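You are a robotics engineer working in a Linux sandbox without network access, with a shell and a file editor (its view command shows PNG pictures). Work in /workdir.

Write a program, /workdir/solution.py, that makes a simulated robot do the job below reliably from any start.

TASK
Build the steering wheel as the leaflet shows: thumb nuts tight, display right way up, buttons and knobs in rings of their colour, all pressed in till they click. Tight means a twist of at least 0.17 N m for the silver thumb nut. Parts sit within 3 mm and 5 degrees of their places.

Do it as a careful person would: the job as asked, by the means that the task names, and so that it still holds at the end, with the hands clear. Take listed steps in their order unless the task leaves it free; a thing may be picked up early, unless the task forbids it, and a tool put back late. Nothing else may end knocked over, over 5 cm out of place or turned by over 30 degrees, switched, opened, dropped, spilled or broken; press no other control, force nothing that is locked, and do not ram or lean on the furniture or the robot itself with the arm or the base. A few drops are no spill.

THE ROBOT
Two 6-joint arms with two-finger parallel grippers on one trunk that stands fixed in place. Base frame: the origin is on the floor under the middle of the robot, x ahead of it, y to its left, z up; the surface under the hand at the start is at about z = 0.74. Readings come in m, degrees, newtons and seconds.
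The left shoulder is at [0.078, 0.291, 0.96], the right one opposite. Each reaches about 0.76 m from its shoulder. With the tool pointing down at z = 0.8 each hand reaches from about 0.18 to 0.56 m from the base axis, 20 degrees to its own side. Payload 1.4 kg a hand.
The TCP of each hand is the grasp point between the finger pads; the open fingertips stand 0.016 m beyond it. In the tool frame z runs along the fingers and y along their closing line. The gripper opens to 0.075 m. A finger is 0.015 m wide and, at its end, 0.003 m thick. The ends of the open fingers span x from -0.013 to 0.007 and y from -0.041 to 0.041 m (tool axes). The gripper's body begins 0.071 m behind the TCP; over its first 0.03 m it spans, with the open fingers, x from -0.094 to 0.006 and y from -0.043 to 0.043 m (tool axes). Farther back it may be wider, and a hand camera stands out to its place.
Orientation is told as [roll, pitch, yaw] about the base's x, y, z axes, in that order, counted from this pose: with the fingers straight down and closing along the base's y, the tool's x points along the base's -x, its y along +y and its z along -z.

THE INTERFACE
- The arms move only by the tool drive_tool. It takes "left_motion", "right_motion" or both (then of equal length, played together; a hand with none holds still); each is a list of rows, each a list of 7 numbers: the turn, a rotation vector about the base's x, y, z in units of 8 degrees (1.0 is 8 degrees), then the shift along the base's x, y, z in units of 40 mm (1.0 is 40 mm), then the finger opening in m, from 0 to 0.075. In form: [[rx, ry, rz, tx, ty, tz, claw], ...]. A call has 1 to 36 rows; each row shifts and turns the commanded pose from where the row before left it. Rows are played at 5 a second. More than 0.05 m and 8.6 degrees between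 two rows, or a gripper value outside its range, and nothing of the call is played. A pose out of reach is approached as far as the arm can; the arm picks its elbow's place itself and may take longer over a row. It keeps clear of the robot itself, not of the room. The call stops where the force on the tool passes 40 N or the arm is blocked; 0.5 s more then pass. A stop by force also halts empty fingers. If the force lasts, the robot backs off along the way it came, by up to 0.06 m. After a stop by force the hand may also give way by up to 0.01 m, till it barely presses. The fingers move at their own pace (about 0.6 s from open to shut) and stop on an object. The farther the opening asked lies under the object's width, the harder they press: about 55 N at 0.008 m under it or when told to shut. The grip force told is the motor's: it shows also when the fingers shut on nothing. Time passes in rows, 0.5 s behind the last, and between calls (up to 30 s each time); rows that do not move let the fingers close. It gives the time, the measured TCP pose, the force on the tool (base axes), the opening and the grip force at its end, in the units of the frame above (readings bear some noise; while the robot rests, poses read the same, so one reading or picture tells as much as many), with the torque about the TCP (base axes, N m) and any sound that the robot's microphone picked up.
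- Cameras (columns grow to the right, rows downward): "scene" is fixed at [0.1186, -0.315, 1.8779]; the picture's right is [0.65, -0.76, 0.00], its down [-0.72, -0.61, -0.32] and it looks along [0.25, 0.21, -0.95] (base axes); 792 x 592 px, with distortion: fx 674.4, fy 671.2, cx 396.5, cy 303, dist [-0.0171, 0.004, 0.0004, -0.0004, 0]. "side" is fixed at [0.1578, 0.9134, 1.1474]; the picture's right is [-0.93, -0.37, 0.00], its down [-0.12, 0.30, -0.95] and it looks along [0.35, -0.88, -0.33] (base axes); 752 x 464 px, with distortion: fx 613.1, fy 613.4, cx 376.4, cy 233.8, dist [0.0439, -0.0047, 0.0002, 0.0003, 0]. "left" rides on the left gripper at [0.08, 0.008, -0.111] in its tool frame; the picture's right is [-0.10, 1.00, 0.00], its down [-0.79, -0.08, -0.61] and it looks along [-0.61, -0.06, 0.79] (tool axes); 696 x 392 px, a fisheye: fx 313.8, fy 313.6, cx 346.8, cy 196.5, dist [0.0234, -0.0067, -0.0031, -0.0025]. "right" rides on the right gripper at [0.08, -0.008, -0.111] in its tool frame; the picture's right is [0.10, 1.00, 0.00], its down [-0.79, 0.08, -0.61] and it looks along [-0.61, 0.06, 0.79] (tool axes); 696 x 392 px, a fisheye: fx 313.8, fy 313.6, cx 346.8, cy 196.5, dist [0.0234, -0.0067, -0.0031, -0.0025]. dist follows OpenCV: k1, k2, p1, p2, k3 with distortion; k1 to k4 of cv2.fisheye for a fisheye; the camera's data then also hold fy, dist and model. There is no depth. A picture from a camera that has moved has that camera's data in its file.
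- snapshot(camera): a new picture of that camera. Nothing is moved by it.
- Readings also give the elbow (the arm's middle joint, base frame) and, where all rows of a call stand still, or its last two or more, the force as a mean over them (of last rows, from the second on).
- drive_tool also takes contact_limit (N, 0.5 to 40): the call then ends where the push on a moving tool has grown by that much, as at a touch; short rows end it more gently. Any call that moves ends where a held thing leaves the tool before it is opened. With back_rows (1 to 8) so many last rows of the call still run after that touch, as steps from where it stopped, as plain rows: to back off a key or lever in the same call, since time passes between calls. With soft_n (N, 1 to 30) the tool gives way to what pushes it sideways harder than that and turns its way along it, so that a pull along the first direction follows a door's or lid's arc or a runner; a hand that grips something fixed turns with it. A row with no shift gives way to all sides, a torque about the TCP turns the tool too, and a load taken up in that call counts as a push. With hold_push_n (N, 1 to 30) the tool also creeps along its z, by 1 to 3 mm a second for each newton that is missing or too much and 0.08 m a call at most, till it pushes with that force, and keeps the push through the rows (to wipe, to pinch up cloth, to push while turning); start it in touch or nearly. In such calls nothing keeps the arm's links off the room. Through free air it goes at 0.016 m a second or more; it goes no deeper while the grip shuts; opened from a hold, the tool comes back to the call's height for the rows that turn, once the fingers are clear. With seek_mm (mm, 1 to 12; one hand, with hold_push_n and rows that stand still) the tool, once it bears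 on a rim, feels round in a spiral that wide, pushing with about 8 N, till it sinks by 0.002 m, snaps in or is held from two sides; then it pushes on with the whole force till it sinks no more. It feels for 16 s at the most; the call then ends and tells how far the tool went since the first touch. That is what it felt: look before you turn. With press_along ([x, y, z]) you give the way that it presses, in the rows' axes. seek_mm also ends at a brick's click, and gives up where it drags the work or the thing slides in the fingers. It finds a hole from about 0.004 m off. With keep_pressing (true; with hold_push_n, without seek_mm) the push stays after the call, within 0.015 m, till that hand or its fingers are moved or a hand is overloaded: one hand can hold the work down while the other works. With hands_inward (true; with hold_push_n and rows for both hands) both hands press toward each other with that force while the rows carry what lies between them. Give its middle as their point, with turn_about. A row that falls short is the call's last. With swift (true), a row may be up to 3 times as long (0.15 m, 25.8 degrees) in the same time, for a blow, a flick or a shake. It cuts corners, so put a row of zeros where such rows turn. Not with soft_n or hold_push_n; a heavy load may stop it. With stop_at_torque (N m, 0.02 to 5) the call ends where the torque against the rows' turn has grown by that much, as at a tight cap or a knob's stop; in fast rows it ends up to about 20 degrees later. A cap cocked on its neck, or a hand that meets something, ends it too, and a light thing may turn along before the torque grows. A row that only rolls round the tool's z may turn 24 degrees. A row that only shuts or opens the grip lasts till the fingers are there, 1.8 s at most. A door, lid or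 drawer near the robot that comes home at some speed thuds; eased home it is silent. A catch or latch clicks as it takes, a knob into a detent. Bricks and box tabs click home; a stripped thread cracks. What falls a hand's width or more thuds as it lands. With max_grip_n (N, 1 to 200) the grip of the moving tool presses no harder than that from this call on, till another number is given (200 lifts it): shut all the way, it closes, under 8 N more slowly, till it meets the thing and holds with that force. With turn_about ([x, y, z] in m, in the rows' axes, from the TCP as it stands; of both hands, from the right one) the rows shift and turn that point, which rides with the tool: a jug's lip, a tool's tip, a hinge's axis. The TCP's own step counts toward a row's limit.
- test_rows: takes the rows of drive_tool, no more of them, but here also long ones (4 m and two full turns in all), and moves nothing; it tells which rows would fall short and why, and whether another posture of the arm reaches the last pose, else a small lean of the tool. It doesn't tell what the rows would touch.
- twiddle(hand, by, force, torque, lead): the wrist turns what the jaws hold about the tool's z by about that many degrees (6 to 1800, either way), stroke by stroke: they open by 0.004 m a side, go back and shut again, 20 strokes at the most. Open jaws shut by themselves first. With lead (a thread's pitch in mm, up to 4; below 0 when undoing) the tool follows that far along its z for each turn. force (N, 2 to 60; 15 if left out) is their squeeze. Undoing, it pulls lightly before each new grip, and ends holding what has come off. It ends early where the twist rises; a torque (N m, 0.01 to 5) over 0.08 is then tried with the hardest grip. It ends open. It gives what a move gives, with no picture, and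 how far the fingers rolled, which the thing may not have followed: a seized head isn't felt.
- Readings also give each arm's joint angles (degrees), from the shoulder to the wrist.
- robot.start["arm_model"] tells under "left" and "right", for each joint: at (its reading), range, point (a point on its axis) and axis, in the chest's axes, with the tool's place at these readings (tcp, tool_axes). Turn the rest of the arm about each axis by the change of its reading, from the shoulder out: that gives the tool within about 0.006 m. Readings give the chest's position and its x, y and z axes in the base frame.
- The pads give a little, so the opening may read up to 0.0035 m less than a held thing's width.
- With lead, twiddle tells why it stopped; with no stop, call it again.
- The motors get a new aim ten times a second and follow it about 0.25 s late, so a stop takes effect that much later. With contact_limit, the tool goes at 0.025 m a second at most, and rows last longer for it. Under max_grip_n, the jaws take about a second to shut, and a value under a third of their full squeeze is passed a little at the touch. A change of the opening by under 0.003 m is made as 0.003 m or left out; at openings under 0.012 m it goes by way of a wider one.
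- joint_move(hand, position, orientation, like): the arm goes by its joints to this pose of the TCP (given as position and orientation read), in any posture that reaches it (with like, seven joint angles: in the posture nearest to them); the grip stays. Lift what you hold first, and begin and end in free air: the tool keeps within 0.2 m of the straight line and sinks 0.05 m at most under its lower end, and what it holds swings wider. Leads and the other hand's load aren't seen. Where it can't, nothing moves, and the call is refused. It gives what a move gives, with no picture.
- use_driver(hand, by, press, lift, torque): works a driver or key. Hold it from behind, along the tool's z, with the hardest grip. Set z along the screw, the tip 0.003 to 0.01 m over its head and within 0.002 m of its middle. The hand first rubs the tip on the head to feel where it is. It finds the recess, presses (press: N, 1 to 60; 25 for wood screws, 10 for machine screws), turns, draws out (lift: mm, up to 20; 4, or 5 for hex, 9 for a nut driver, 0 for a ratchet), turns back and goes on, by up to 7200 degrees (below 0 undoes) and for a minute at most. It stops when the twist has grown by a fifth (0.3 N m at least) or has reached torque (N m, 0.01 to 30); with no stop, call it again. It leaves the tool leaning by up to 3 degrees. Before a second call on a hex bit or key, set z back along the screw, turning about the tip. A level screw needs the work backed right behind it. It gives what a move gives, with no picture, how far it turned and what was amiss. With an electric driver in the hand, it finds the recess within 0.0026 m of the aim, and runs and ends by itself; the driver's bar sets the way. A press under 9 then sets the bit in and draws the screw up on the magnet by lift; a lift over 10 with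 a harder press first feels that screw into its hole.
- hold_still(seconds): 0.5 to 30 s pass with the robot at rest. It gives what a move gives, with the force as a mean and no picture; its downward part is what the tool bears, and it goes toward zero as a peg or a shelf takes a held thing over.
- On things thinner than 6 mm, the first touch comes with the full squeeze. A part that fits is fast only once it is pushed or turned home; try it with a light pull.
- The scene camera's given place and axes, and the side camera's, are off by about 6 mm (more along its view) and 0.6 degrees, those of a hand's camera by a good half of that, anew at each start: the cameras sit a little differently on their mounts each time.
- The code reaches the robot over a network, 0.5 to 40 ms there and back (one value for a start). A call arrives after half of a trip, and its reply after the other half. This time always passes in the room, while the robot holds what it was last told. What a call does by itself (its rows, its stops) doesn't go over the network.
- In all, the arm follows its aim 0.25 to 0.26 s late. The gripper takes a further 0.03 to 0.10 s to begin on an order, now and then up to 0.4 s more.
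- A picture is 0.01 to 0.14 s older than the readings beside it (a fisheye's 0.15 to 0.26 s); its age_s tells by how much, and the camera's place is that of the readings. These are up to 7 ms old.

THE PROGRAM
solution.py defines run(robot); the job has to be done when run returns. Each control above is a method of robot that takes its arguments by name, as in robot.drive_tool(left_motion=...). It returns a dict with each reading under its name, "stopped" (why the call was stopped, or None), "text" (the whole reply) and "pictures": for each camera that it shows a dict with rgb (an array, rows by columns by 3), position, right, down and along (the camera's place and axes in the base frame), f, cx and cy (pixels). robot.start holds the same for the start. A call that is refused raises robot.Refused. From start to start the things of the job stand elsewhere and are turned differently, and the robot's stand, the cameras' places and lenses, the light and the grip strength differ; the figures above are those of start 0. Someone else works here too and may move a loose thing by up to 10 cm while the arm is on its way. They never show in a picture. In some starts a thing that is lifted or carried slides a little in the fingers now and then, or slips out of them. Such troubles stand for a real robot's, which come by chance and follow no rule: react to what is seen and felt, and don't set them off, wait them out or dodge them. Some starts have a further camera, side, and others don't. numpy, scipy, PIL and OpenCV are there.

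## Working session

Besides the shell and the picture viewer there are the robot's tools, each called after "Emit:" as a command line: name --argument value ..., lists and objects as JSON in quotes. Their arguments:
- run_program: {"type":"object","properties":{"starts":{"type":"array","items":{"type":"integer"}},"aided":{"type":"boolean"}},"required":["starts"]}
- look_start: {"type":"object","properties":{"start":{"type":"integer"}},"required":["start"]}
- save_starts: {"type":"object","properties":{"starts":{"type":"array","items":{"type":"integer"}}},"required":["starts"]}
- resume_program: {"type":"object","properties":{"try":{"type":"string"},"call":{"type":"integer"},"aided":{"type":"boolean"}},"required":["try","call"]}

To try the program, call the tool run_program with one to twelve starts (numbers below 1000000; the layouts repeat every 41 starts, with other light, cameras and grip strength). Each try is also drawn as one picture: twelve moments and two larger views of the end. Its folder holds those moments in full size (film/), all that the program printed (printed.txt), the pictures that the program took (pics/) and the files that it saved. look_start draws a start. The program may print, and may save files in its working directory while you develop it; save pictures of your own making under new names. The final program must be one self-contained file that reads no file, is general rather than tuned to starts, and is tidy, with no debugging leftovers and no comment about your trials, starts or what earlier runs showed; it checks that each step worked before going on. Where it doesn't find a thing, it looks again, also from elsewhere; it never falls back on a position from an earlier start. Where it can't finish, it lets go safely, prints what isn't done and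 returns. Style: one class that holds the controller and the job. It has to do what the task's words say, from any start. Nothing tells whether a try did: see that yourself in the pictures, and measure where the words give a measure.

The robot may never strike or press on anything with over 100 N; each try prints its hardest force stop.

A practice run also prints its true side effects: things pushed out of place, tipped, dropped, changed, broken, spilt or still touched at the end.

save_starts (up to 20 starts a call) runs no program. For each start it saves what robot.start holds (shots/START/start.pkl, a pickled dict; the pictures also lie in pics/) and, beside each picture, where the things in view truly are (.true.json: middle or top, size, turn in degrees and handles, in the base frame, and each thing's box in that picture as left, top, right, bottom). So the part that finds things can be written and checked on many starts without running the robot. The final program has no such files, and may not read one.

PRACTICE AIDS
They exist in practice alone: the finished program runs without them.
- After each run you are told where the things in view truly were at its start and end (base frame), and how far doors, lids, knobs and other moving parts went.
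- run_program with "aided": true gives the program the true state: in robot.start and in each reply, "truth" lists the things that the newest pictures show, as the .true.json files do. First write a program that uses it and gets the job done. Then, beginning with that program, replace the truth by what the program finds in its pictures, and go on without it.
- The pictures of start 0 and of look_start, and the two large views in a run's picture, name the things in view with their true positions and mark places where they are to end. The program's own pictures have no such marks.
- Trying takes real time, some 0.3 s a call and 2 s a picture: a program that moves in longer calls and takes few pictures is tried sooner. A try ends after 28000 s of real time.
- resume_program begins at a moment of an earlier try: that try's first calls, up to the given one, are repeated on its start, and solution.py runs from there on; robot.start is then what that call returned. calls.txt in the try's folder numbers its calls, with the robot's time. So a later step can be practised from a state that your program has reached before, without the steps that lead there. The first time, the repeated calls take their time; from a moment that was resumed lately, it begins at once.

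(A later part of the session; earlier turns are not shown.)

```bash
cd /workdir; sed -n 231,430p src/p9_steps.py
```

```text
        if self.clicks > clicks:
            self.clicked.add(part["name"])
        self.rise(hand, 0.045)
        return hand

    # ------------------------------------------------------------ tightening

    def plan_strokes(self, part):
        """The hand, its hold on a nut that is on its stud, and the yaw about which it can turn that nut and by how much."""
        boxes, options = self.obstacles([part["name"]]), []
        for hand, hold in itertools.product(HANDS, holds([((0, 0), 0, 22, 0)], [5.5], range(2, 57, 4))["poses"]):
            place = pose(self.seat_of(part)[:3, 3])
            yaws = heading(place[:3, 3] - shoulder_of(hand)) + np.arange(-115, 116, 5)
            free = self.ease(hand, place @ spin("z", yaws) @ hold, 0.036, boxes) > 0.4
            for good, run in itertools.groupby(zip(yaws, free), lambda pair: pair[1]):
                span = [yaw for yaw, _ in run]
                merit = min(span[-1] - span[0], 180) + 200 * -hold[2, 2] - 30 * (hand in self.parked)
                if good and span[-1] - span[0] >= 20:
                    options.append((merit, hand, hold, np.mean(span), min(span[-1] - span[0], 180) / 2))
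        if not options:
            raise Trouble(f"no hand can turn the {part['name']}")
        return max(options, key=lambda option: option[0])[1:]

    def tighten(self, part):
        """Runs a nut down stroke by stroke, and tightens it until it holds well over the twist that is asked."""
        name, to_go = part["name"], self.seated[part["name"]] / MM * 360
        if to_go < 2 * 360 and name not in self.efforts:
            del self.seated[name]
            self.overturned.add(name)
            raise Trouble(f"the {name} went on upside down")
        hand, hold, middle, most = self.plan_strokes(part)
        rate = 14 * min(1.0, 0.1 / (0.06 + 0.22 * np.linalg.norm(hold[:2, 2])))
        squeeze, yaw, turned, tight = 0.018, middle, 0.0, False

        def at(angle):
            return pose(self.seat_of(part)[:3, 3]) @ spin("z", angle) @ hold

        def swing(start, end, opening, wait, pace=rate, trust=0.0, **options):
            """Turns the hand about the nut; open fingers go a little higher, clear of the clamp plate."""
            self.opening[hand] = opening
            shares = np.r_[np.zeros(wait), eased(abs(end - start) / pace), [1.0, 1.0] * (trust > 0)]
            lifts = np.where(np.arange(len(shares)) < len(shares) - 2, 4 * MM * (trust > 0), 0.0)
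            path = [self.told_for(hand, shift(z=lift) @ at(start + share * (end - start))) for share, lift in zip(shares, lifts)]
            self.drive(hand, path, trust, swift=True, **options)
            return (start + end) / 2 + wrap(heading(self.tool(hand)[:3, 1]) - heading(at((start + end) / 2)[:3, 1]))

        def twists(opening, enough=np.inf):
            """The greatest twist at the wrist after any of some short steps."""
            steps, found = middle + np.linspace(1, -1, 5) * min(20, most), []
            swing(yaw, steps[0], 0.036, 2, trust=0.4)
            for start, end in zip(steps, steps[1:]):
                reached = swing(start, end, opening, 3 * (not found), 5)
                found.append(self.reading[hand + "_torque"][2])
                if found[-1] > enough:
                    break
            return reached, max(found)

        def holds_the_nut():
            return self.reading[hand + "_grip_width"] > 0.0193 and self.reading[hand + "_gripper_force"] > 5

        self.take_turn(hand)
        self.approach(hand, self.base(), inverse(self.where(self.base())) @ at(yaw), 0.036)
        self.sink(hand, at(yaw))
        yaw, idle = twists(0.036)
        self.efforts.append(name)
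        while turned < to_go + 4.5 * 360 and not tight:
            half = most if turned > 80 else min(most, 25)
            swing(yaw, middle + half, 0.036, 2, trust=0.4)
            yaw = swing(middle + half, middle - half, squeeze, 2, stop_at_torque=0.24)
            turned += max(middle + half - yaw, 20)
            if self.reading[hand + "_grip_width"] < squeeze + 0.5 * MM and not holds_the_nut():
                break
            squeeze += np.clip((self.reading[hand + "_gripper_force"] - 24) * 0.07 * MM, -0.5 * MM, 0.5 * MM)
            if self.reading["stopped"] or turned > min(to_go, 6.3 * 360):
                yaw, twist = twists(squeeze - 3.5 * MM, idle + 0.3)
                tight = twist > idle + 0.3 and holds_the_nut()
        self.grasp(hand, 0.036)
        self.rise(hand, 0.04)
        if self.confirm(hand, part) > 3 * MM or not tight:
            raise Trouble(f"the {name} is not tight")

    # ------------------------------------------------------------ the job

    def recover(self):
        """Gets the hands clear, and lays down what they hold: at a free place, or else where it was taken."""
        for hand in HANDS:
            if hand not in self.parked:
                self.rise(hand, 0.04)
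        if self.held:
            try:
                place = self.plan_load(True)
            except Trouble:
                place = self.held["source"]
                if self.costs(self.held["hand"], place[None], self.load_way(), [], 0.0, -0.3).min() == np.inf:
                    place = self.held["taken at"] @ self.value[self.held["part"]["name"]]
            self.lay_down(place)

    def set_down(self):
        """Sets the held part down on whatever is under it."""
        for _ in range(2):
            self.touch_down(self.held["hand"], 0.08)
        self.release(self.where(self.held["part"]["name"]))

    def attempt(self, action, *arguments):
        """Tells whether an action went without trouble."""
        try:
            action(*arguments)
        except (Trouble, self.robot.Refused) as trouble:
            print(f"Trouble: {trouble}.")
            return False
        return True

    def advance(self, part, aside):
        """Moves a part on by one step: within reach, to a better place, or to its seat and fast."""
        name = part["name"]
        if name not in self.seated:
            way = self.locate(part, aside)
            if np.linalg.norm(self.where(name)[:3, 3] - self.seat_of(part)[:3, 3]) < part["proud"] + 3 * MM and name not in self.overturned:
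                hand = min(HANDS, key=lambda hand: hand in self.parked)
            elif way is None:
                return self.drag(part)
            else:
                self.pick(part, way)
                place = self.plan_load(aside)
                if place is not None:
                    return self.lay_down(place)
                hand = self.seat()
            self.confirm(hand, part)
        if part["kind"] == "nut":
            self.tighten(part)
        elif part["kind"] in CLICKING and name not in self.clicked:
            height = self.confirm(self.press_home(part), part)
            self.efforts.append(name)
            if name not in self.clicked and (self.efforts.count(name) < 3 or height > 1 * MM):
                raise Trouble(f"the {name} did not click")
        self.done.append(name)

    def work_on(self, part, aside=False):
        """Advances a part and tells whether that went well; if not, gets ready for another try."""
        went_well = self.attempt(self.advance, part, aside)
        if not went_well and not any(self.attempt(self.recover) for _ in range(3)) and self.held:
            self.set_down()
        return went_well

    def survey(self):
        self.search(self.fixtures + self.parts)
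        if "jig" not in self.known:
            raise Trouble("the jig is nowhere to be seen")
        corners = np.concatenate([carry(self.where(name), corners_of(self.things[name]["shape"])) for name in self.known])
        among = np.zeros(self.bare.shape, np.uint8)
        cv2.fillConvexPoly(among, cv2.convexHull(((corners - GRID[0, 0])[:, :2] / GRID_STEP).astype(np.int32)), 1)
        self.bare &= among > 0

    def fit(self, parts):
        """Fits the parts of one step, in any order; one that gives trouble waits for the others."""
        waiting = [(part, 18) for part in parts if part["name"] not in self.done]
        while waiting:
            part, patience = waiting.pop(0)
            went_well = self.work_on(part)
            if part["name"] not in self.done and patience > 0:
                waiting.insert(0 if went_well else len(waiting), (part, patience - (1 if went_well else 2)))
            elif part["name"] not in self.done and part["kind"] == "plate":
                raise Trouble(f"the {part['name']} could not be fitted")

    def check_over(self):
        """Looks at the pressed parts once more; one that is not at its seat is not done."""
        for part in self.parts:
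            if part["kind"] in CLICKING and part["name"] in self.done:
                hand = min(HANDS, key=lambda hand: hand in self.parked)
                if not self.attempt(self.confirm, hand, part):
                    self.done.remove(part["name"])

    def build(self):
        self.survey()
        for part in self.parts[1:]:
            for _ in range(4):
                if part["name"] not in self.known or not self.is_hemmed_in(part):
                    break
                self.work_on(part, aside=True)
        for _, step in itertools.groupby(self.parts, lambda part: part["name"] if part["kind"] == "plate" else part["kind"]):
            self.fit(step)
        self.check_over()
        self.fit(self.parts)

    def run(self):
        self.attempt(self.build)
        if self.held:
            self.attempt(self.set_down)
        for hand in HANDS:
            if not self.attempt(self.park, hand):
                self.attempt(self.rise, hand, 0.1)
        missing = [part["name"] for part in self.parts if part["name"] not in self.done]
        print("Not done: " + ", ".join(missing) + "." if missing else "The steering wheel is built.")


def run(robot):
    WheelBuilder(robot).run()
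```

```bash
cd /workdir; cat src/p5_parts.py
```

```text
# ---------------------------------------------------------------- the things of the job
# The jig's frame has its origin on the table under the hub, x to the right and y away from the robot.
# A part's frame has its origin on the face that comes to rest, with z up.

TABLE = 0.74
STUDS = ((27, 10), (-27, 10), (0, -26))
STUD_TIP = 82
DARK = np.array([-0.7, -0.7, -0.7])
SILVER = ((0.8, 0.8, 1.2), (-7, 0, 7))
WOOD = (5, 0, -5)
RINGS = {"white": (-62, 36), "blue": (62, 36), "yellow": (-65, 72), "orange": (65, 72), "red": (-98, 62),
         "green": (98, 62), "purple": (-54, -36), "gold": (54, -36)}
KNOBS = ("purple", "gold")
BUTTONS = tuple(colour for colour in RINGS if colour not in KNOBS)
CLICKING = ("button", "knob", "display", "grip")
RING_CONTRAST = {"red": (2, 0, 0), "yellow": (0.9, 0.9, 0), "white": (0.5, 0.5, 0.5), "green": (0, 2, 0),
                 "orange": (1.4, 0, 0), "blue": (0, 0, 2), "purple": (1, 0, 1.5), "gold": (0.9, 0.9, 0)}
CAP_CONTRAST = {"red": (2, -2, 0), "yellow": (0.7, 0.7, -1.4), "white": SILVER, "green": (-2, 2, 0),
                "orange": (1.3, 0, -1.3), "blue": (-1, 0, 1), "purple": (0, -1.5, 1.5), "gold": (0.7, 0.7, -1.4)}
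ANY_TURN = tuple(range(0, 360, 15))
NUT_OVERTURNED = shift(z=12.5 * MM) @ spin("y", 180)


def holes(centres, radius, z, contrast=(-1, -1, -1)):
    return [mark(circle(x, y, radius), z, contrast, 0.005) for x, y in centres]


def box_outline(half_x, half_y, radius):
    return rounded(rectangle(radius - half_x, half_x - radius, radius - half_y, half_y - radius), radius)


def turned_body(profile, contrast):
    """A convex body of revolution from pairs of radius and height."""
    return solid(np.concatenate([at_height(circle(0, 0, radius), z) for radius, z in profile]), contrast, 0.005)


def lying(height, axis="y", tilt=0.0, odds=1.0):
    """A way to rest on a level top, and how readily it is believed."""
    return shift(z=height * MM) @ spin(axis, tilt), odds


def holds(places, lows, pitches=np.arange(-28, 57, 4)):
    """Tool poses for these pinches at all pitches, with the fingers' lowest point at each of the heights; the first is the best."""
    index, low, pitch = combinations(range(len(places)), lows, pitches)
    x, y, yaw, width, slant = np.array([(*middle, *more) for middle, *more in places])[index.astype(int)].T
    leans = tool_pose((0, 0, 0), yaw, pitch) @ pose(-PAD)
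    return {"poses": shift(x * MM, y * MM, low * MM - lowest(leans, FINGER_TIPS)) @ leans, "widths": width * MM,
            "fault": slant / 50 + np.hypot(x, y) / 400 + (pitch - 8) ** 2 / 4000 + (low != lows[0]), "lying": np.zeros(len(x), bool)}


def some(ways, chosen):
    return {key: column[chosen] for key, column in ways.items()}


def overhang(ways):
    """How far the fingertips of these holds reach under the part's lower face."""
    return np.maximum(abs(ways["poses"][:, 2, 1]) * ways["widths"] / 2 - lowest(ways["poses"], FINGER_TIPS), 0.0)


def one_way(T, width):
    return {"poses": T[None], "widths": np.array([width])}


def corner_holds(outline, low):
    """Pinches from each corner of a rounded triangle to the side that lies opposite, square to it or at a slant."""
    points, places = along_loop(at_height(outline, 0), 0.5)[0][:, :2], []
    for (corner, facing), slant in itertools.product(zip(STUDS, (-53.1, 53.1, 0)), range(-24, 25, 8)):
        frame = spin("z", facing + slant)[:2, :2]
        across, along = ((points - corner) @ frame).T
        near, far = along[abs(across) < 7].min(), along[abs(across) < 7].max()
        if far - near < 66:
            places += [(corner + frame[:, 1] * (near + far) / 2, facing + slant + flip, far - near, slant ** 2 / 8) for flip in (0, 180)]
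    return holds(places, [low])


def round_holds(radius, height, low):
    """Ways to hold a round part that stands, and one that lies with its x downward; the steepest of these can seat it."""
    yaw, pitch = np.array([(0, pitch) for pitch in range(54, 111, 4)] + [(180, -pitch) for pitch in range(46, 103, 4)]).T
    leans, steep = tool_pose((0, 0, 0), yaw, pitch), (0 < pitch) & (pitch < 78)
    tips, z = carry(leans, FINGER_TIPS), height / 2 * MM - carry(leans, [PAD])[:, 0, 2]
    z = np.where(steep, np.maximum(z, 1.2 * MM - tips[..., 2].min(1)), z)
    on_its_side = {"poses": shift((radius - 1.8) * MM - tips[..., 0].max(1), 0, z) @ leans, "widths": np.full(len(z), 2 * radius * MM),
                   "fault": 0.3 + steep * (pitch - 58) ** 2 / 1500, "lying": np.ones(len(z), bool)}
    return joined(holds([((0, 0), yaw, 2 * radius, 0) for yaw in ANY_TURN], [low]), on_its_side)


def long_holds(width):
    return holds([((x, 0), yaw, width, abs(x)) for x in (0, -12, 12) for yaw in (0, 180)], [2.5])


def leaning_holds(width, height, overlap=4.5):
    """Pinches from the foot of a block's near side to its far upper edge, for a hand that leans to reach far."""
    roll, yaw, pitch, skew = combinations(range(4, 23, 2), (0, 180), range(24, 57, 4), (0, 4, 8))
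    cos, sin = np.cos(np.radians(roll)), np.sin(np.radians(roll))
    foot = np.minimum((height * cos - width * sin - overlap) / cos, 2.5)
    near, far = np.maximum(foot, 0) * sin - width / 2 * cos, width / 2 * cos + height * sin
    poses = spin("x", roll) @ shift(0, (near + far) / 2 * MM, (width / 2 * sin + foot * cos) * MM) @ touching(tool_pose((0, 0, 0), yaw, pitch))
    return {"poses": spin("z", skew * np.sign(poses[:, 0, 2])) @ poses, "widths": (far - near + skew / 8) * MM,
            "fault": 0.2 + (roll / 25) ** 2 + (pitch - 8) ** 2 / 8000 + skew / 100, "lying": np.zeros(len(roll), bool)}


def joined(*tables):
    return {key: np.concatenate([ways[key] for ways in tables]) for key in tables[0]}


def skin_of(item):
    """Points all over a small part; a long one is taken without its pins."""
    if is_round(item):
        corners = corners_of(item["shape"])
        return np.linspace(corners, corners * (1, 1, 0) + item["core"], 4).reshape(-1, 3)
    corners = item["shape"][0]["points"]
    section = corners[ConvexHull(corners[:, 1:]).vertices] * (0, 1, 1)
    section = np.concatenate([section, along_loop(section, 3 * MM)[0]])
    return np.linspace(*(section + (sign * (corners[:, 0].max() - 3 * MM), 0, 0) for sign in (1, -1)), 45).reshape(-1, 3)


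def rough_holds(item, T, floor):
    """Pinches on a part at T from any side and at a slant, as deep as the floor lets them go."""
    long, skin = is_long(item), skin_of(item)
    yaw, pitch, roll, outward = combinations(range(0, 360, 6 if long else 12), (-32, -16, 0, 16, 30, 38, 44, 49), range(-40, 41, 4), range(1 + long))
    poses = inverse(T) @ tool_pose(carry(T, item["core"]), yaw, pitch, roll) @ pose(-PAD)
    along, _, up = np.degrees(np.arcsin(np.minimum(abs(poses[:, :3, 1]), 1.0))).T
    poses[:, 0, 3] -= outward * np.sign(poses[:, 0, 2]) * np.maximum(skin[:, 0].max() - (10 + 0.5 * along) * MM, 0.0)
    slant = (along / 45) ** 2 + (up / item["slant"]) ** 2 if long else np.minimum(up, 90 - up) / 90
    fault = slant + (pitch - 8) ** 2 / 4000 + roll ** 2 / 1500 + 0.2 * outward
    fit = np.maximum(*(joint_room(arm_angles(hand, T @ poses @ shift(z=-0.035))) for hand in HANDS)) > -4
    if long:
        fit &= (along < (31 if floor > TABLE else 54)) & (up < item["slant"])
    elif T[2, 2] < -0.75:
        fit &= (pitch < -30) | (pitch > 40)
    best = np.flatnonzero(fit)[np.argsort(fault[fit])[:3000]]
    poses, fault, leans = poses[best], fault[best], T @ poses[best]
    x, y, z = np.moveaxis(carry(inverse(poses), skin).astype(np.float32), -1, 0)
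    lifts = unit(leans[:, 2, :3] * (1, 0, 1))
    across = (unit(poses[:, :3, 1] * (not long, 1, 1)) @ skin.T).astype(np.float32)

    def reaches(values, rise):
        """The extremes of these values among the points that the fingers cover when they have risen by so much."""
        u, w = x - (rise * lifts[:, 0])[:, None], 15.5 * MM - z + (rise * lifts[:, 2])[:, None]
        covered = (w > np.maximum(0.2 * (4.5 * MM - u), 0)) & (u < 7 * MM) & (u > -4 * MM - 0.87 * w)
        return np.array([np.where(covered, sign * values, -1.0).max(1) for sign in (1, -1)])

    rise = 0.0
    for _ in range(2):
        sides = reaches(y, rise - 1 * MM)
        widths, middles = sides.sum(0), (sides[0] - sides[1]) / 2
        tips = lowest(leans @ shift(y=middles), FINGER_TIPS) - abs(leans[:, 2, 1]) * opening_for(leans, widths) / 2
        rise = np.maximum(floor - 0.5 * MM - tips, 0.0) / np.linalg.norm(leans[:, 2, :3:2], axis=1)
    missed = [(np.array([across.max(1), -across.min(1)]) - reaches(across, rise + margin * MM)).max(0) / MM for margin in (2.0, 5.0)]
    ways = {"poses": poses @ pose(rise[:, None] * lifts) @ shift(y=middles), "widths": widths, "fault": fault + 0.15 * np.minimum(missed[1], 4)}
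    return some(ways, (widths < WIDE_OPEN - 0.007) & (missed[0] < 1.5))


def thing(name, shape, paint, around, rests, turns=(0,), **more):
    """A thing's edges, its colours, points just off it, its ways to rest and the turns that leave it the same."""
    return {"name": name, "shape": shape, "paint": paint, "halo": around, "turns": turns,
            "rests": [T for T, _ in rests], "odds": [odds for _, odds in rests], "proud": 0.0, "lay": [0], "shows": 0.5, **more}


def jig():
    base, hub, label = rectangle(-139.8, 139.8, -85.1, 39.5), circle(0, 0, 37, 48), rectangle(-30.3, 30.3, -82.9, -69.4)
    shape = [wall(base, 0, 7, ((-2.2, 0, 1.2), (-3, 0, 3))), mark(label, 7, (1.6, 0.4, -0.6)), wall(hub, 34, 40, SILVER, 0.012),
             prism(base, 0, 6.8), prism(circle(0, 0, 36.5), 34, 39.8), prism(circle(0, 0, 27), 7, 34)]
    shape += [prism(circle(x, -52.4, 6), 7, 58, ((1.5, 1, 0), (-5, 0, 6))) for x in (-105.4, 105.4)]
    shape += [prism(circle(x, y, 3, 8), 40, STUD_TIP) for x, y in STUDS]
    shape += [prism(circle(x, y, 6.5, 8), 7, 10) for x in (-128, 128) for y in (-74, 28)]
    paint = [patch(base, 7, "grey", 1, 4, [circle(0, 0, 50), label]), patch(hub, 40, "white", 0.6)]
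    spikes = np.array([(x, y, STUD_TIP) for x, y in STUDS] + [(x, -52.4, 58) for x in (-105.4, 105.4)]) * MM
    return thing("jig", shape, paint, halo(base, 3, (6, 12, 20)), [lying(0)], top=(base, 7, "grey"), spikes=spikes)


def board(name, half_x, half_y, height, radius, centres, sockets, covered=()):
    """A wooden board with holes that parts stand in."""
    outline = rectangle(-half_x, half_x, -half_y, half_y)
    shape = [prism(outline, 0, height, WOOD, 0.02)] + holes(centres, radius, height)
    return thing(name, shape, [patch(outline, height, "wood", 1, 3, covered)], halo(outline, height / 2, (7, 13, 22)),
                 [lying(0)], top=(outline, height, "wood"),
                 sockets=[(kind, shift(x * MM, y * MM, height * MM) @ spin("z", yaw)) for kind, x, y, yaw in sockets])


def rack():
    centres = [(x, 0) for x in range(-120, 121, 48)]
    return board("rack", 140, 20, 18, 6.3, centres, [("button", x, y, 0) for x, y in centres])


def tray():
    centres = [(-95, 20), (-95, -20), (-37, 20), (-37, -20), (35, 32), (85, 32), (30, -32), (90, -32)]
    sockets = [("grip", -95, 0, 90), ("grip", -37, 0, 90), ("display", 60, 32, 0), ("knob", 30, -32, 0), ("knob", 90, -32, 0)]
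    return board("tray", 120, 60, 12, 3.8, centres, sockets, [rectangle(15, 105, 5, 60)])


def leaflet():
    sheet, rest = rectangle(-210, 210, 0, 297), lying(3, "x", 60)
    panels = [rectangle(112, 190, 18, 68), rectangle(20, 85, 28, 68), rectangle(-185, -125, 212, 232), rectangle(125, 178, 216, 238)]
    bench, _, _ = patch(rectangle(-210, 210, -30, 0), 1, "bench")
    paint = [patch(panel, 0, "dark") for panel in panels] + [patch(sheet, 0, "paper", 2, 4, panels)]
    return thing("leaflet", [prism(sheet, -4, 0, SILVER, 0.02)], paint + [(carry(inverse(rest[0]), bench), "bench", 2)],
                 halo(panels[0], 0, 12), [rest], ground="paper")


def paddle_bar():
    outline = mirrored([(8.8, -37.7), (14.3, -35.3), (34.1, -18.6), (39.2, -15.1), (46.6, -12.8), (76, -10), (78.3, -32.8),
                        (80.9, -34.9), (95.3, -30.4), (97.8, -22.8), (97.9, 24.8), (95.4, 32.7), (81.7, 37), (78.4, 36.3),
                        (76.5, 16.5), (37.4, 22)])
    pieces = (rectangle(-98, -77, -34, 36), rectangle(77, 98, -34, 36), rectangle(-77, 77, -11, 19),
              np.array([(-38, -11), (-10, -37), (10, -37), (38, -11)]))
    shape = [wall(outline, 0, 4, (-0.9, 0, 0.9), 0.012)] + holes(STUDS, 3.45, 4, (1.2, 0, -1.2))
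    lobes = [((x, y), yaw, 20, 0) for x in (-87.5, 87.5) for y in (-23, 27) for yaw in (90, -90)]
    return thing("paddle bar", shape + [prism(piece, 0.5, 3.9) for piece in pieces], [patch(outline, 4, "blue")],
                 halo(outline, 2, (4, 8)), [lying(22), lying(0, odds=0.8)], kind="plate", depth=(STUD_TIP - 40) * MM, seat=shift(z=40 * MM),
                 holds=holds(lobes, [-5, 0.7]), lay=[], blocks=rectangle(-60, 60, -40, 40))


def wheel_plate():
    outline = mirrored([(39.4, -61.8), (74.8, -62), (88.6, -63.2), (100.5, -65.7), (110.5, -67.4), (119.8, -63.4), (128, -56.7),
                        (130.3, -44.9), (130.9, -9.3), (130.2, 28.2), (128.1, 52.1), (121.5, 66.7), (112.2, 80.4),
                        (97.2, 85.7), (78.8, 89.1), (39.4, 89.7)])
    shape, paint = [wall(outline, 0, 4, DARK), prism(outline * 0.98, 0.5, 3.9)], [patch(outline, 4, "black", 1, 4)]
    for colour, (x, y) in RINGS.items():
        outer, inner = (14.5, 10.9) if colour in KNOBS else (11.25, 7.4)
        contrast = np.array(RING_CONTRAST[colour])
        shape += [mark(circle(x, y, outer, 32), 4, contrast), mark(circle(x, y, inner, 32), 4, -contrast)]
        paint.append((at_height(circle(x, y, (outer + inner) / 2, 10), 4) * MM, colour, 0.06))
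    rims = [((x, -8), yaw, 29.5, 0) for x in (-115, 115) for yaw in (90, -90)]
    return thing("wheel plate", shape, paint, halo(outline, 2, (5, 10, 18)), [lying(22), lying(0, odds=0.8)], top=(outline, 4, "black"),
                 kind="plate", depth=(STUD_TIP - 58) * MM, seat=shift(z=58 * MM), holds=holds(rims, [-5, 0.7]), lay=[], blocks=rectangle(-60, 60, -40, 40))


def triangle(name, colour, height, seat, low):
    outline = rounded(STUDS, 9.25, 24)
    if colour == "white":
        shape = [mark(outline, height, SILVER, 0.008), prism(outline, 0, height)]
    else:
        shape = [prism(outline, 0, height, (1.2, -1.2, 0), 0.008)]
    on_edge = [(shift(z=gap * MM) @ spin("x", 90) @ spin("z", yaw), 0.65) for gap, yaw in ((19.3, 180), (24.9, 53.1), (24.9, -53.1))]
    return thing(name, shape + holes(STUDS, 3.35, height), [patch(outline, height, colour, 1, 2, [circle(*stud, 3) for stud in STUDS])],
                 halo(outline, height * 0.7, 6), [lying(0), *on_edge], top=(outline, height, colour), kind="plate",
                 depth=(STUD_TIP - seat) * MM, seat=shift(z=seat * MM), holds=corner_holds(outline, low))


def thumb_nut(number):
    outline = circle(0, 0, 11.22, 24)
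    shape = [mark(outline, 12.5, SILVER, 0.005), prism(outline, 0, 12.5)] + holes([(0, 0)], 3.04, 12.5)
    paint = [patch(outline, 12.5, "white", 1, 1.5, [circle(0, 0, 3.5)]), patch(circle(0, 0, 1.6), 12.2, "dark", 0.4, 0)]
    return thing(f"thumb nut {number + 1}", shape, paint, halo(outline, 8, 7), [lying(0), lying(11, "y", 90, 0.75)], ANY_TURN,
                 kind="nut", depth=12 * MM, proud=6 * MM, seat=shift(*np.r_[STUDS[number], 70] * MM), holds=round_holds(11, 12.5, 2.5),
                 core=6.3 * MM * UP, lay=[0, 1], shows=0.8)


def button(colour):
    shape = [turned_body([(8.88, 0), (8.88, 9.1), (6, 12.55)], CAP_CONTRAST[colour]),
             turned_body([(4.6, -11.9), (5.48, -10.9), (5.48, 0)], (-1, -1, 0))]
    return thing(colour + " button", shape, [(ball(6, 6.5), colour, 1), (ball(3.3, -7.5), "dark", 0.5)], ball(17, 6.5),
                 [lying(9, "y", 90), lying(8.6, "y", 73), lying(12.1, odds=0.85), lying(13.1, "y", 180, 0.8)], ANY_TURN,
                 kind="button", depth=12 * MM, proud=1 * MM, seat=shift(*np.r_[RINGS[colour], 62] * MM), holds=round_holds(9, 9.3, 2),
                 core=4.7 * MM * UP, lay=[0, 1])


def knob(colour):
    shape = [turned_body([(11.1, 0), (11.1, 11.3), (8.6, 14)], CAP_CONTRAST[colour]), prism(circle(0, 0, 4, 8), -8, 0)]
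    paint = [patch(circle(0, 0, 11), 7, colour)]
    return thing(colour + " knob", shape, paint, ball(20, 7), [lying(8), lying(11.1, "y", 90, 0.75), lying(8.4, "y", 49, 0.75), lying(14, "y", 180, 0.75)], ANY_TURN,
                 kind="knob", depth=8 * MM, proud=1 * MM, seat=shift(*np.r_[RINGS[colour], 62] * MM), holds=round_holds(11, 11.3, 2.5),
                 core=5.7 * MM * UP, lay=[0, 1])


def display():
    outline, screen = box_outline(41, 21.5, 3), rectangle(-35.3, 35.3, -16.3, 10.9)
    shape = [prism(outline, 0, 15.5, (-0.7, -0.7, 0), 0.025), mark(screen, 15.5, (0, 1, 0), 0.006)]
    paint = [patch(screen, 15.5, "screen"), patch(outline, 15.5, "dark", 1, 1.2, [screen])]
    return thing("display", shape + [prism(circle(x, 0, 3, 8), -8, 0) for x in (-25, 25)], paint, halo(outline, 10, 5),
                 [lying(8), lying(7.3, "x", 23, 0.85), lying(7.3, "x", -23, 0.85)],
                 kind="display", depth=8 * MM, proud=1.5 * MM, seat=shift(0, 62 * MM, 62 * MM),
                 holds=joined(long_holds(44), leaning_holds(44, 16)), core=8 * MM * UP, slant=23)


def grip(side):
    corner = 5.7 * unit(np.array([(1, 0, 0), (0, 1, 0), (0, 0, 1), (1, 1, 1), *itertools.permutations((0.87, 0.5, 0))]))
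    body = np.concatenate([(corner + (40.7, 8.3, 3.5)) * signs for signs in itertools.product((1, -1), repeat=3)]) + 9.2 * UP
    shape = [solid(body, ((-3.2, 0, 2.5), (1.2, 1.2, 1.2)), 0.008)] + [prism(circle(x, 0, 2.8, 8), -8, 0, DARK, 0.003) for x in (-20, 20)]
    outline = box_outline(46, 14, 3)
    paint = [patch(outline, 9.2, "rubber", 1, 3), (np.array([(x, 0, z) for x in (-20, 20) for z in (-3.5, -6)]) * MM, "rubber", 0.2)]
    return thing(side + " grip", shape, paint, halo(outline, 9.2, 7),
                 [lying(8), lying(7.6, "x", 42, 0.95), lying(14, "x", 90, 0.95), lying(18.4, "x", 180, 0.7)], (0, 180),
                 kind="grip", depth=8 * MM, proud=1.5 * MM, seat=shift(-116 * MM * side_of(side), -10 * MM, 62 * MM) @ spin("z", 90),
                 holds=long_holds(28), core=9.2 * MM * UP, slant=70, lay=[0, 2], unseen_on=("grey", "black"), shows=0.8)


def make_fixtures():
    return [jig(), rack(), tray(), leaflet()]


def make_parts():
    """The parts in the leaflet's order, each with its seat on the jig and the ways to hold it."""
    plates = [paddle_bar(), triangle("spacer", "white", 14, 44, 3), wheel_plate(), triangle("clamp plate", "red", 8, 62, 1.2)]
    return (plates + [thumb_nut(number) for number in range(3)] + [button(colour) for colour in BUTTONS]
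            + [knob(colour) for colour in KNOBS] + [display()] + [grip(side) for side in HANDS])


def corners_of(shape):
    return np.concatenate([feature["points"] for feature in shape])


def middle_of(item):
    return item["paint"][0][0].mean(0)


def is_round(item):
    return item["turns"] is ANY_TURN


def is_long(item):
    return "core" in item and not is_round(item)


def facing(item, poses, eye):
    """These poses of a thing; a long part is rolled about its core to face the eye."""
    if not is_long(item):
        return poses
    _, y, z = (np.einsum("ij,ijk->ik", eye - poses[:, :3, 3], poses[:, :3, :3]) - item["core"]).T
    return poses @ pose(item["core"]) @ spin("x", np.degrees(np.arctan2(-y, z))) @ pose(-item["core"])


def lies(item, T):
    """Whether a round part is on its side."""
    return is_round(item) & (abs(T[..., 2, 2]) < 0.75)


def alike(item, A, B):
    """Whether two poses of a thing are much the same."""
    agreement = (A[:3, :3] * (B @ spin("z", item["turns"]))[:, :3, :3]).sum(2)
    return (np.linalg.norm(carry(A, middle_of(item)) - carry(B, middle_of(item))) < 0.018
            and ((agreement[:, 0] > 0.8) & (agreement[:, 2] > 0.975)).any())


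def squared(item, T, width):
    """A part's pose T in the tool's frame once the fingers have shut to this width; None if that fits none of its holds."""
    ways = item["holds"]
    misfit = abs(ways["widths"] - 1 * MM - width)
    if misfit.min() > 2 * MM:
        return None
    if is_round(item):
        T = T @ spin("z", heading(T[1, :2]) - 90)
        T = T @ spin("z", 180 * (T[2, 0] < 0))
    lines = ways["poses"][:, :3, 1] @ T[:3, :3].T
    apart = np.linalg.norm(carry(T @ ways["poses"], [PAD])[:, 0] - PAD, axis=1)
    best = np.argmin(np.arccos(np.clip(lines[:, 1], -1, 1)) + 10 * apart + 0.25 * (misfit / MM) ** 2)
    axis = np.cross(lines[best], (0, 1, 0))
    T = pose(PAD, turn(unit(axis) * math.atan2(np.linalg.norm(axis), lines[best, 1]))) @ pose(-PAD) @ T
    return shift(y=-(T @ ways["poses"][best])[1, 3]) @ T


def boxes_of(shape, T):
    """Boxes around the solids of a shape."""
    yaw, faces = heading(T[:3, 1]), [T[:3, 2]] * int(0.1 < T[2, 2] < 0.9999)
    return [box_around(carry(T, feature["points"]), yaw, faces) for feature in shape if feature["kind"] == "solid"]
```

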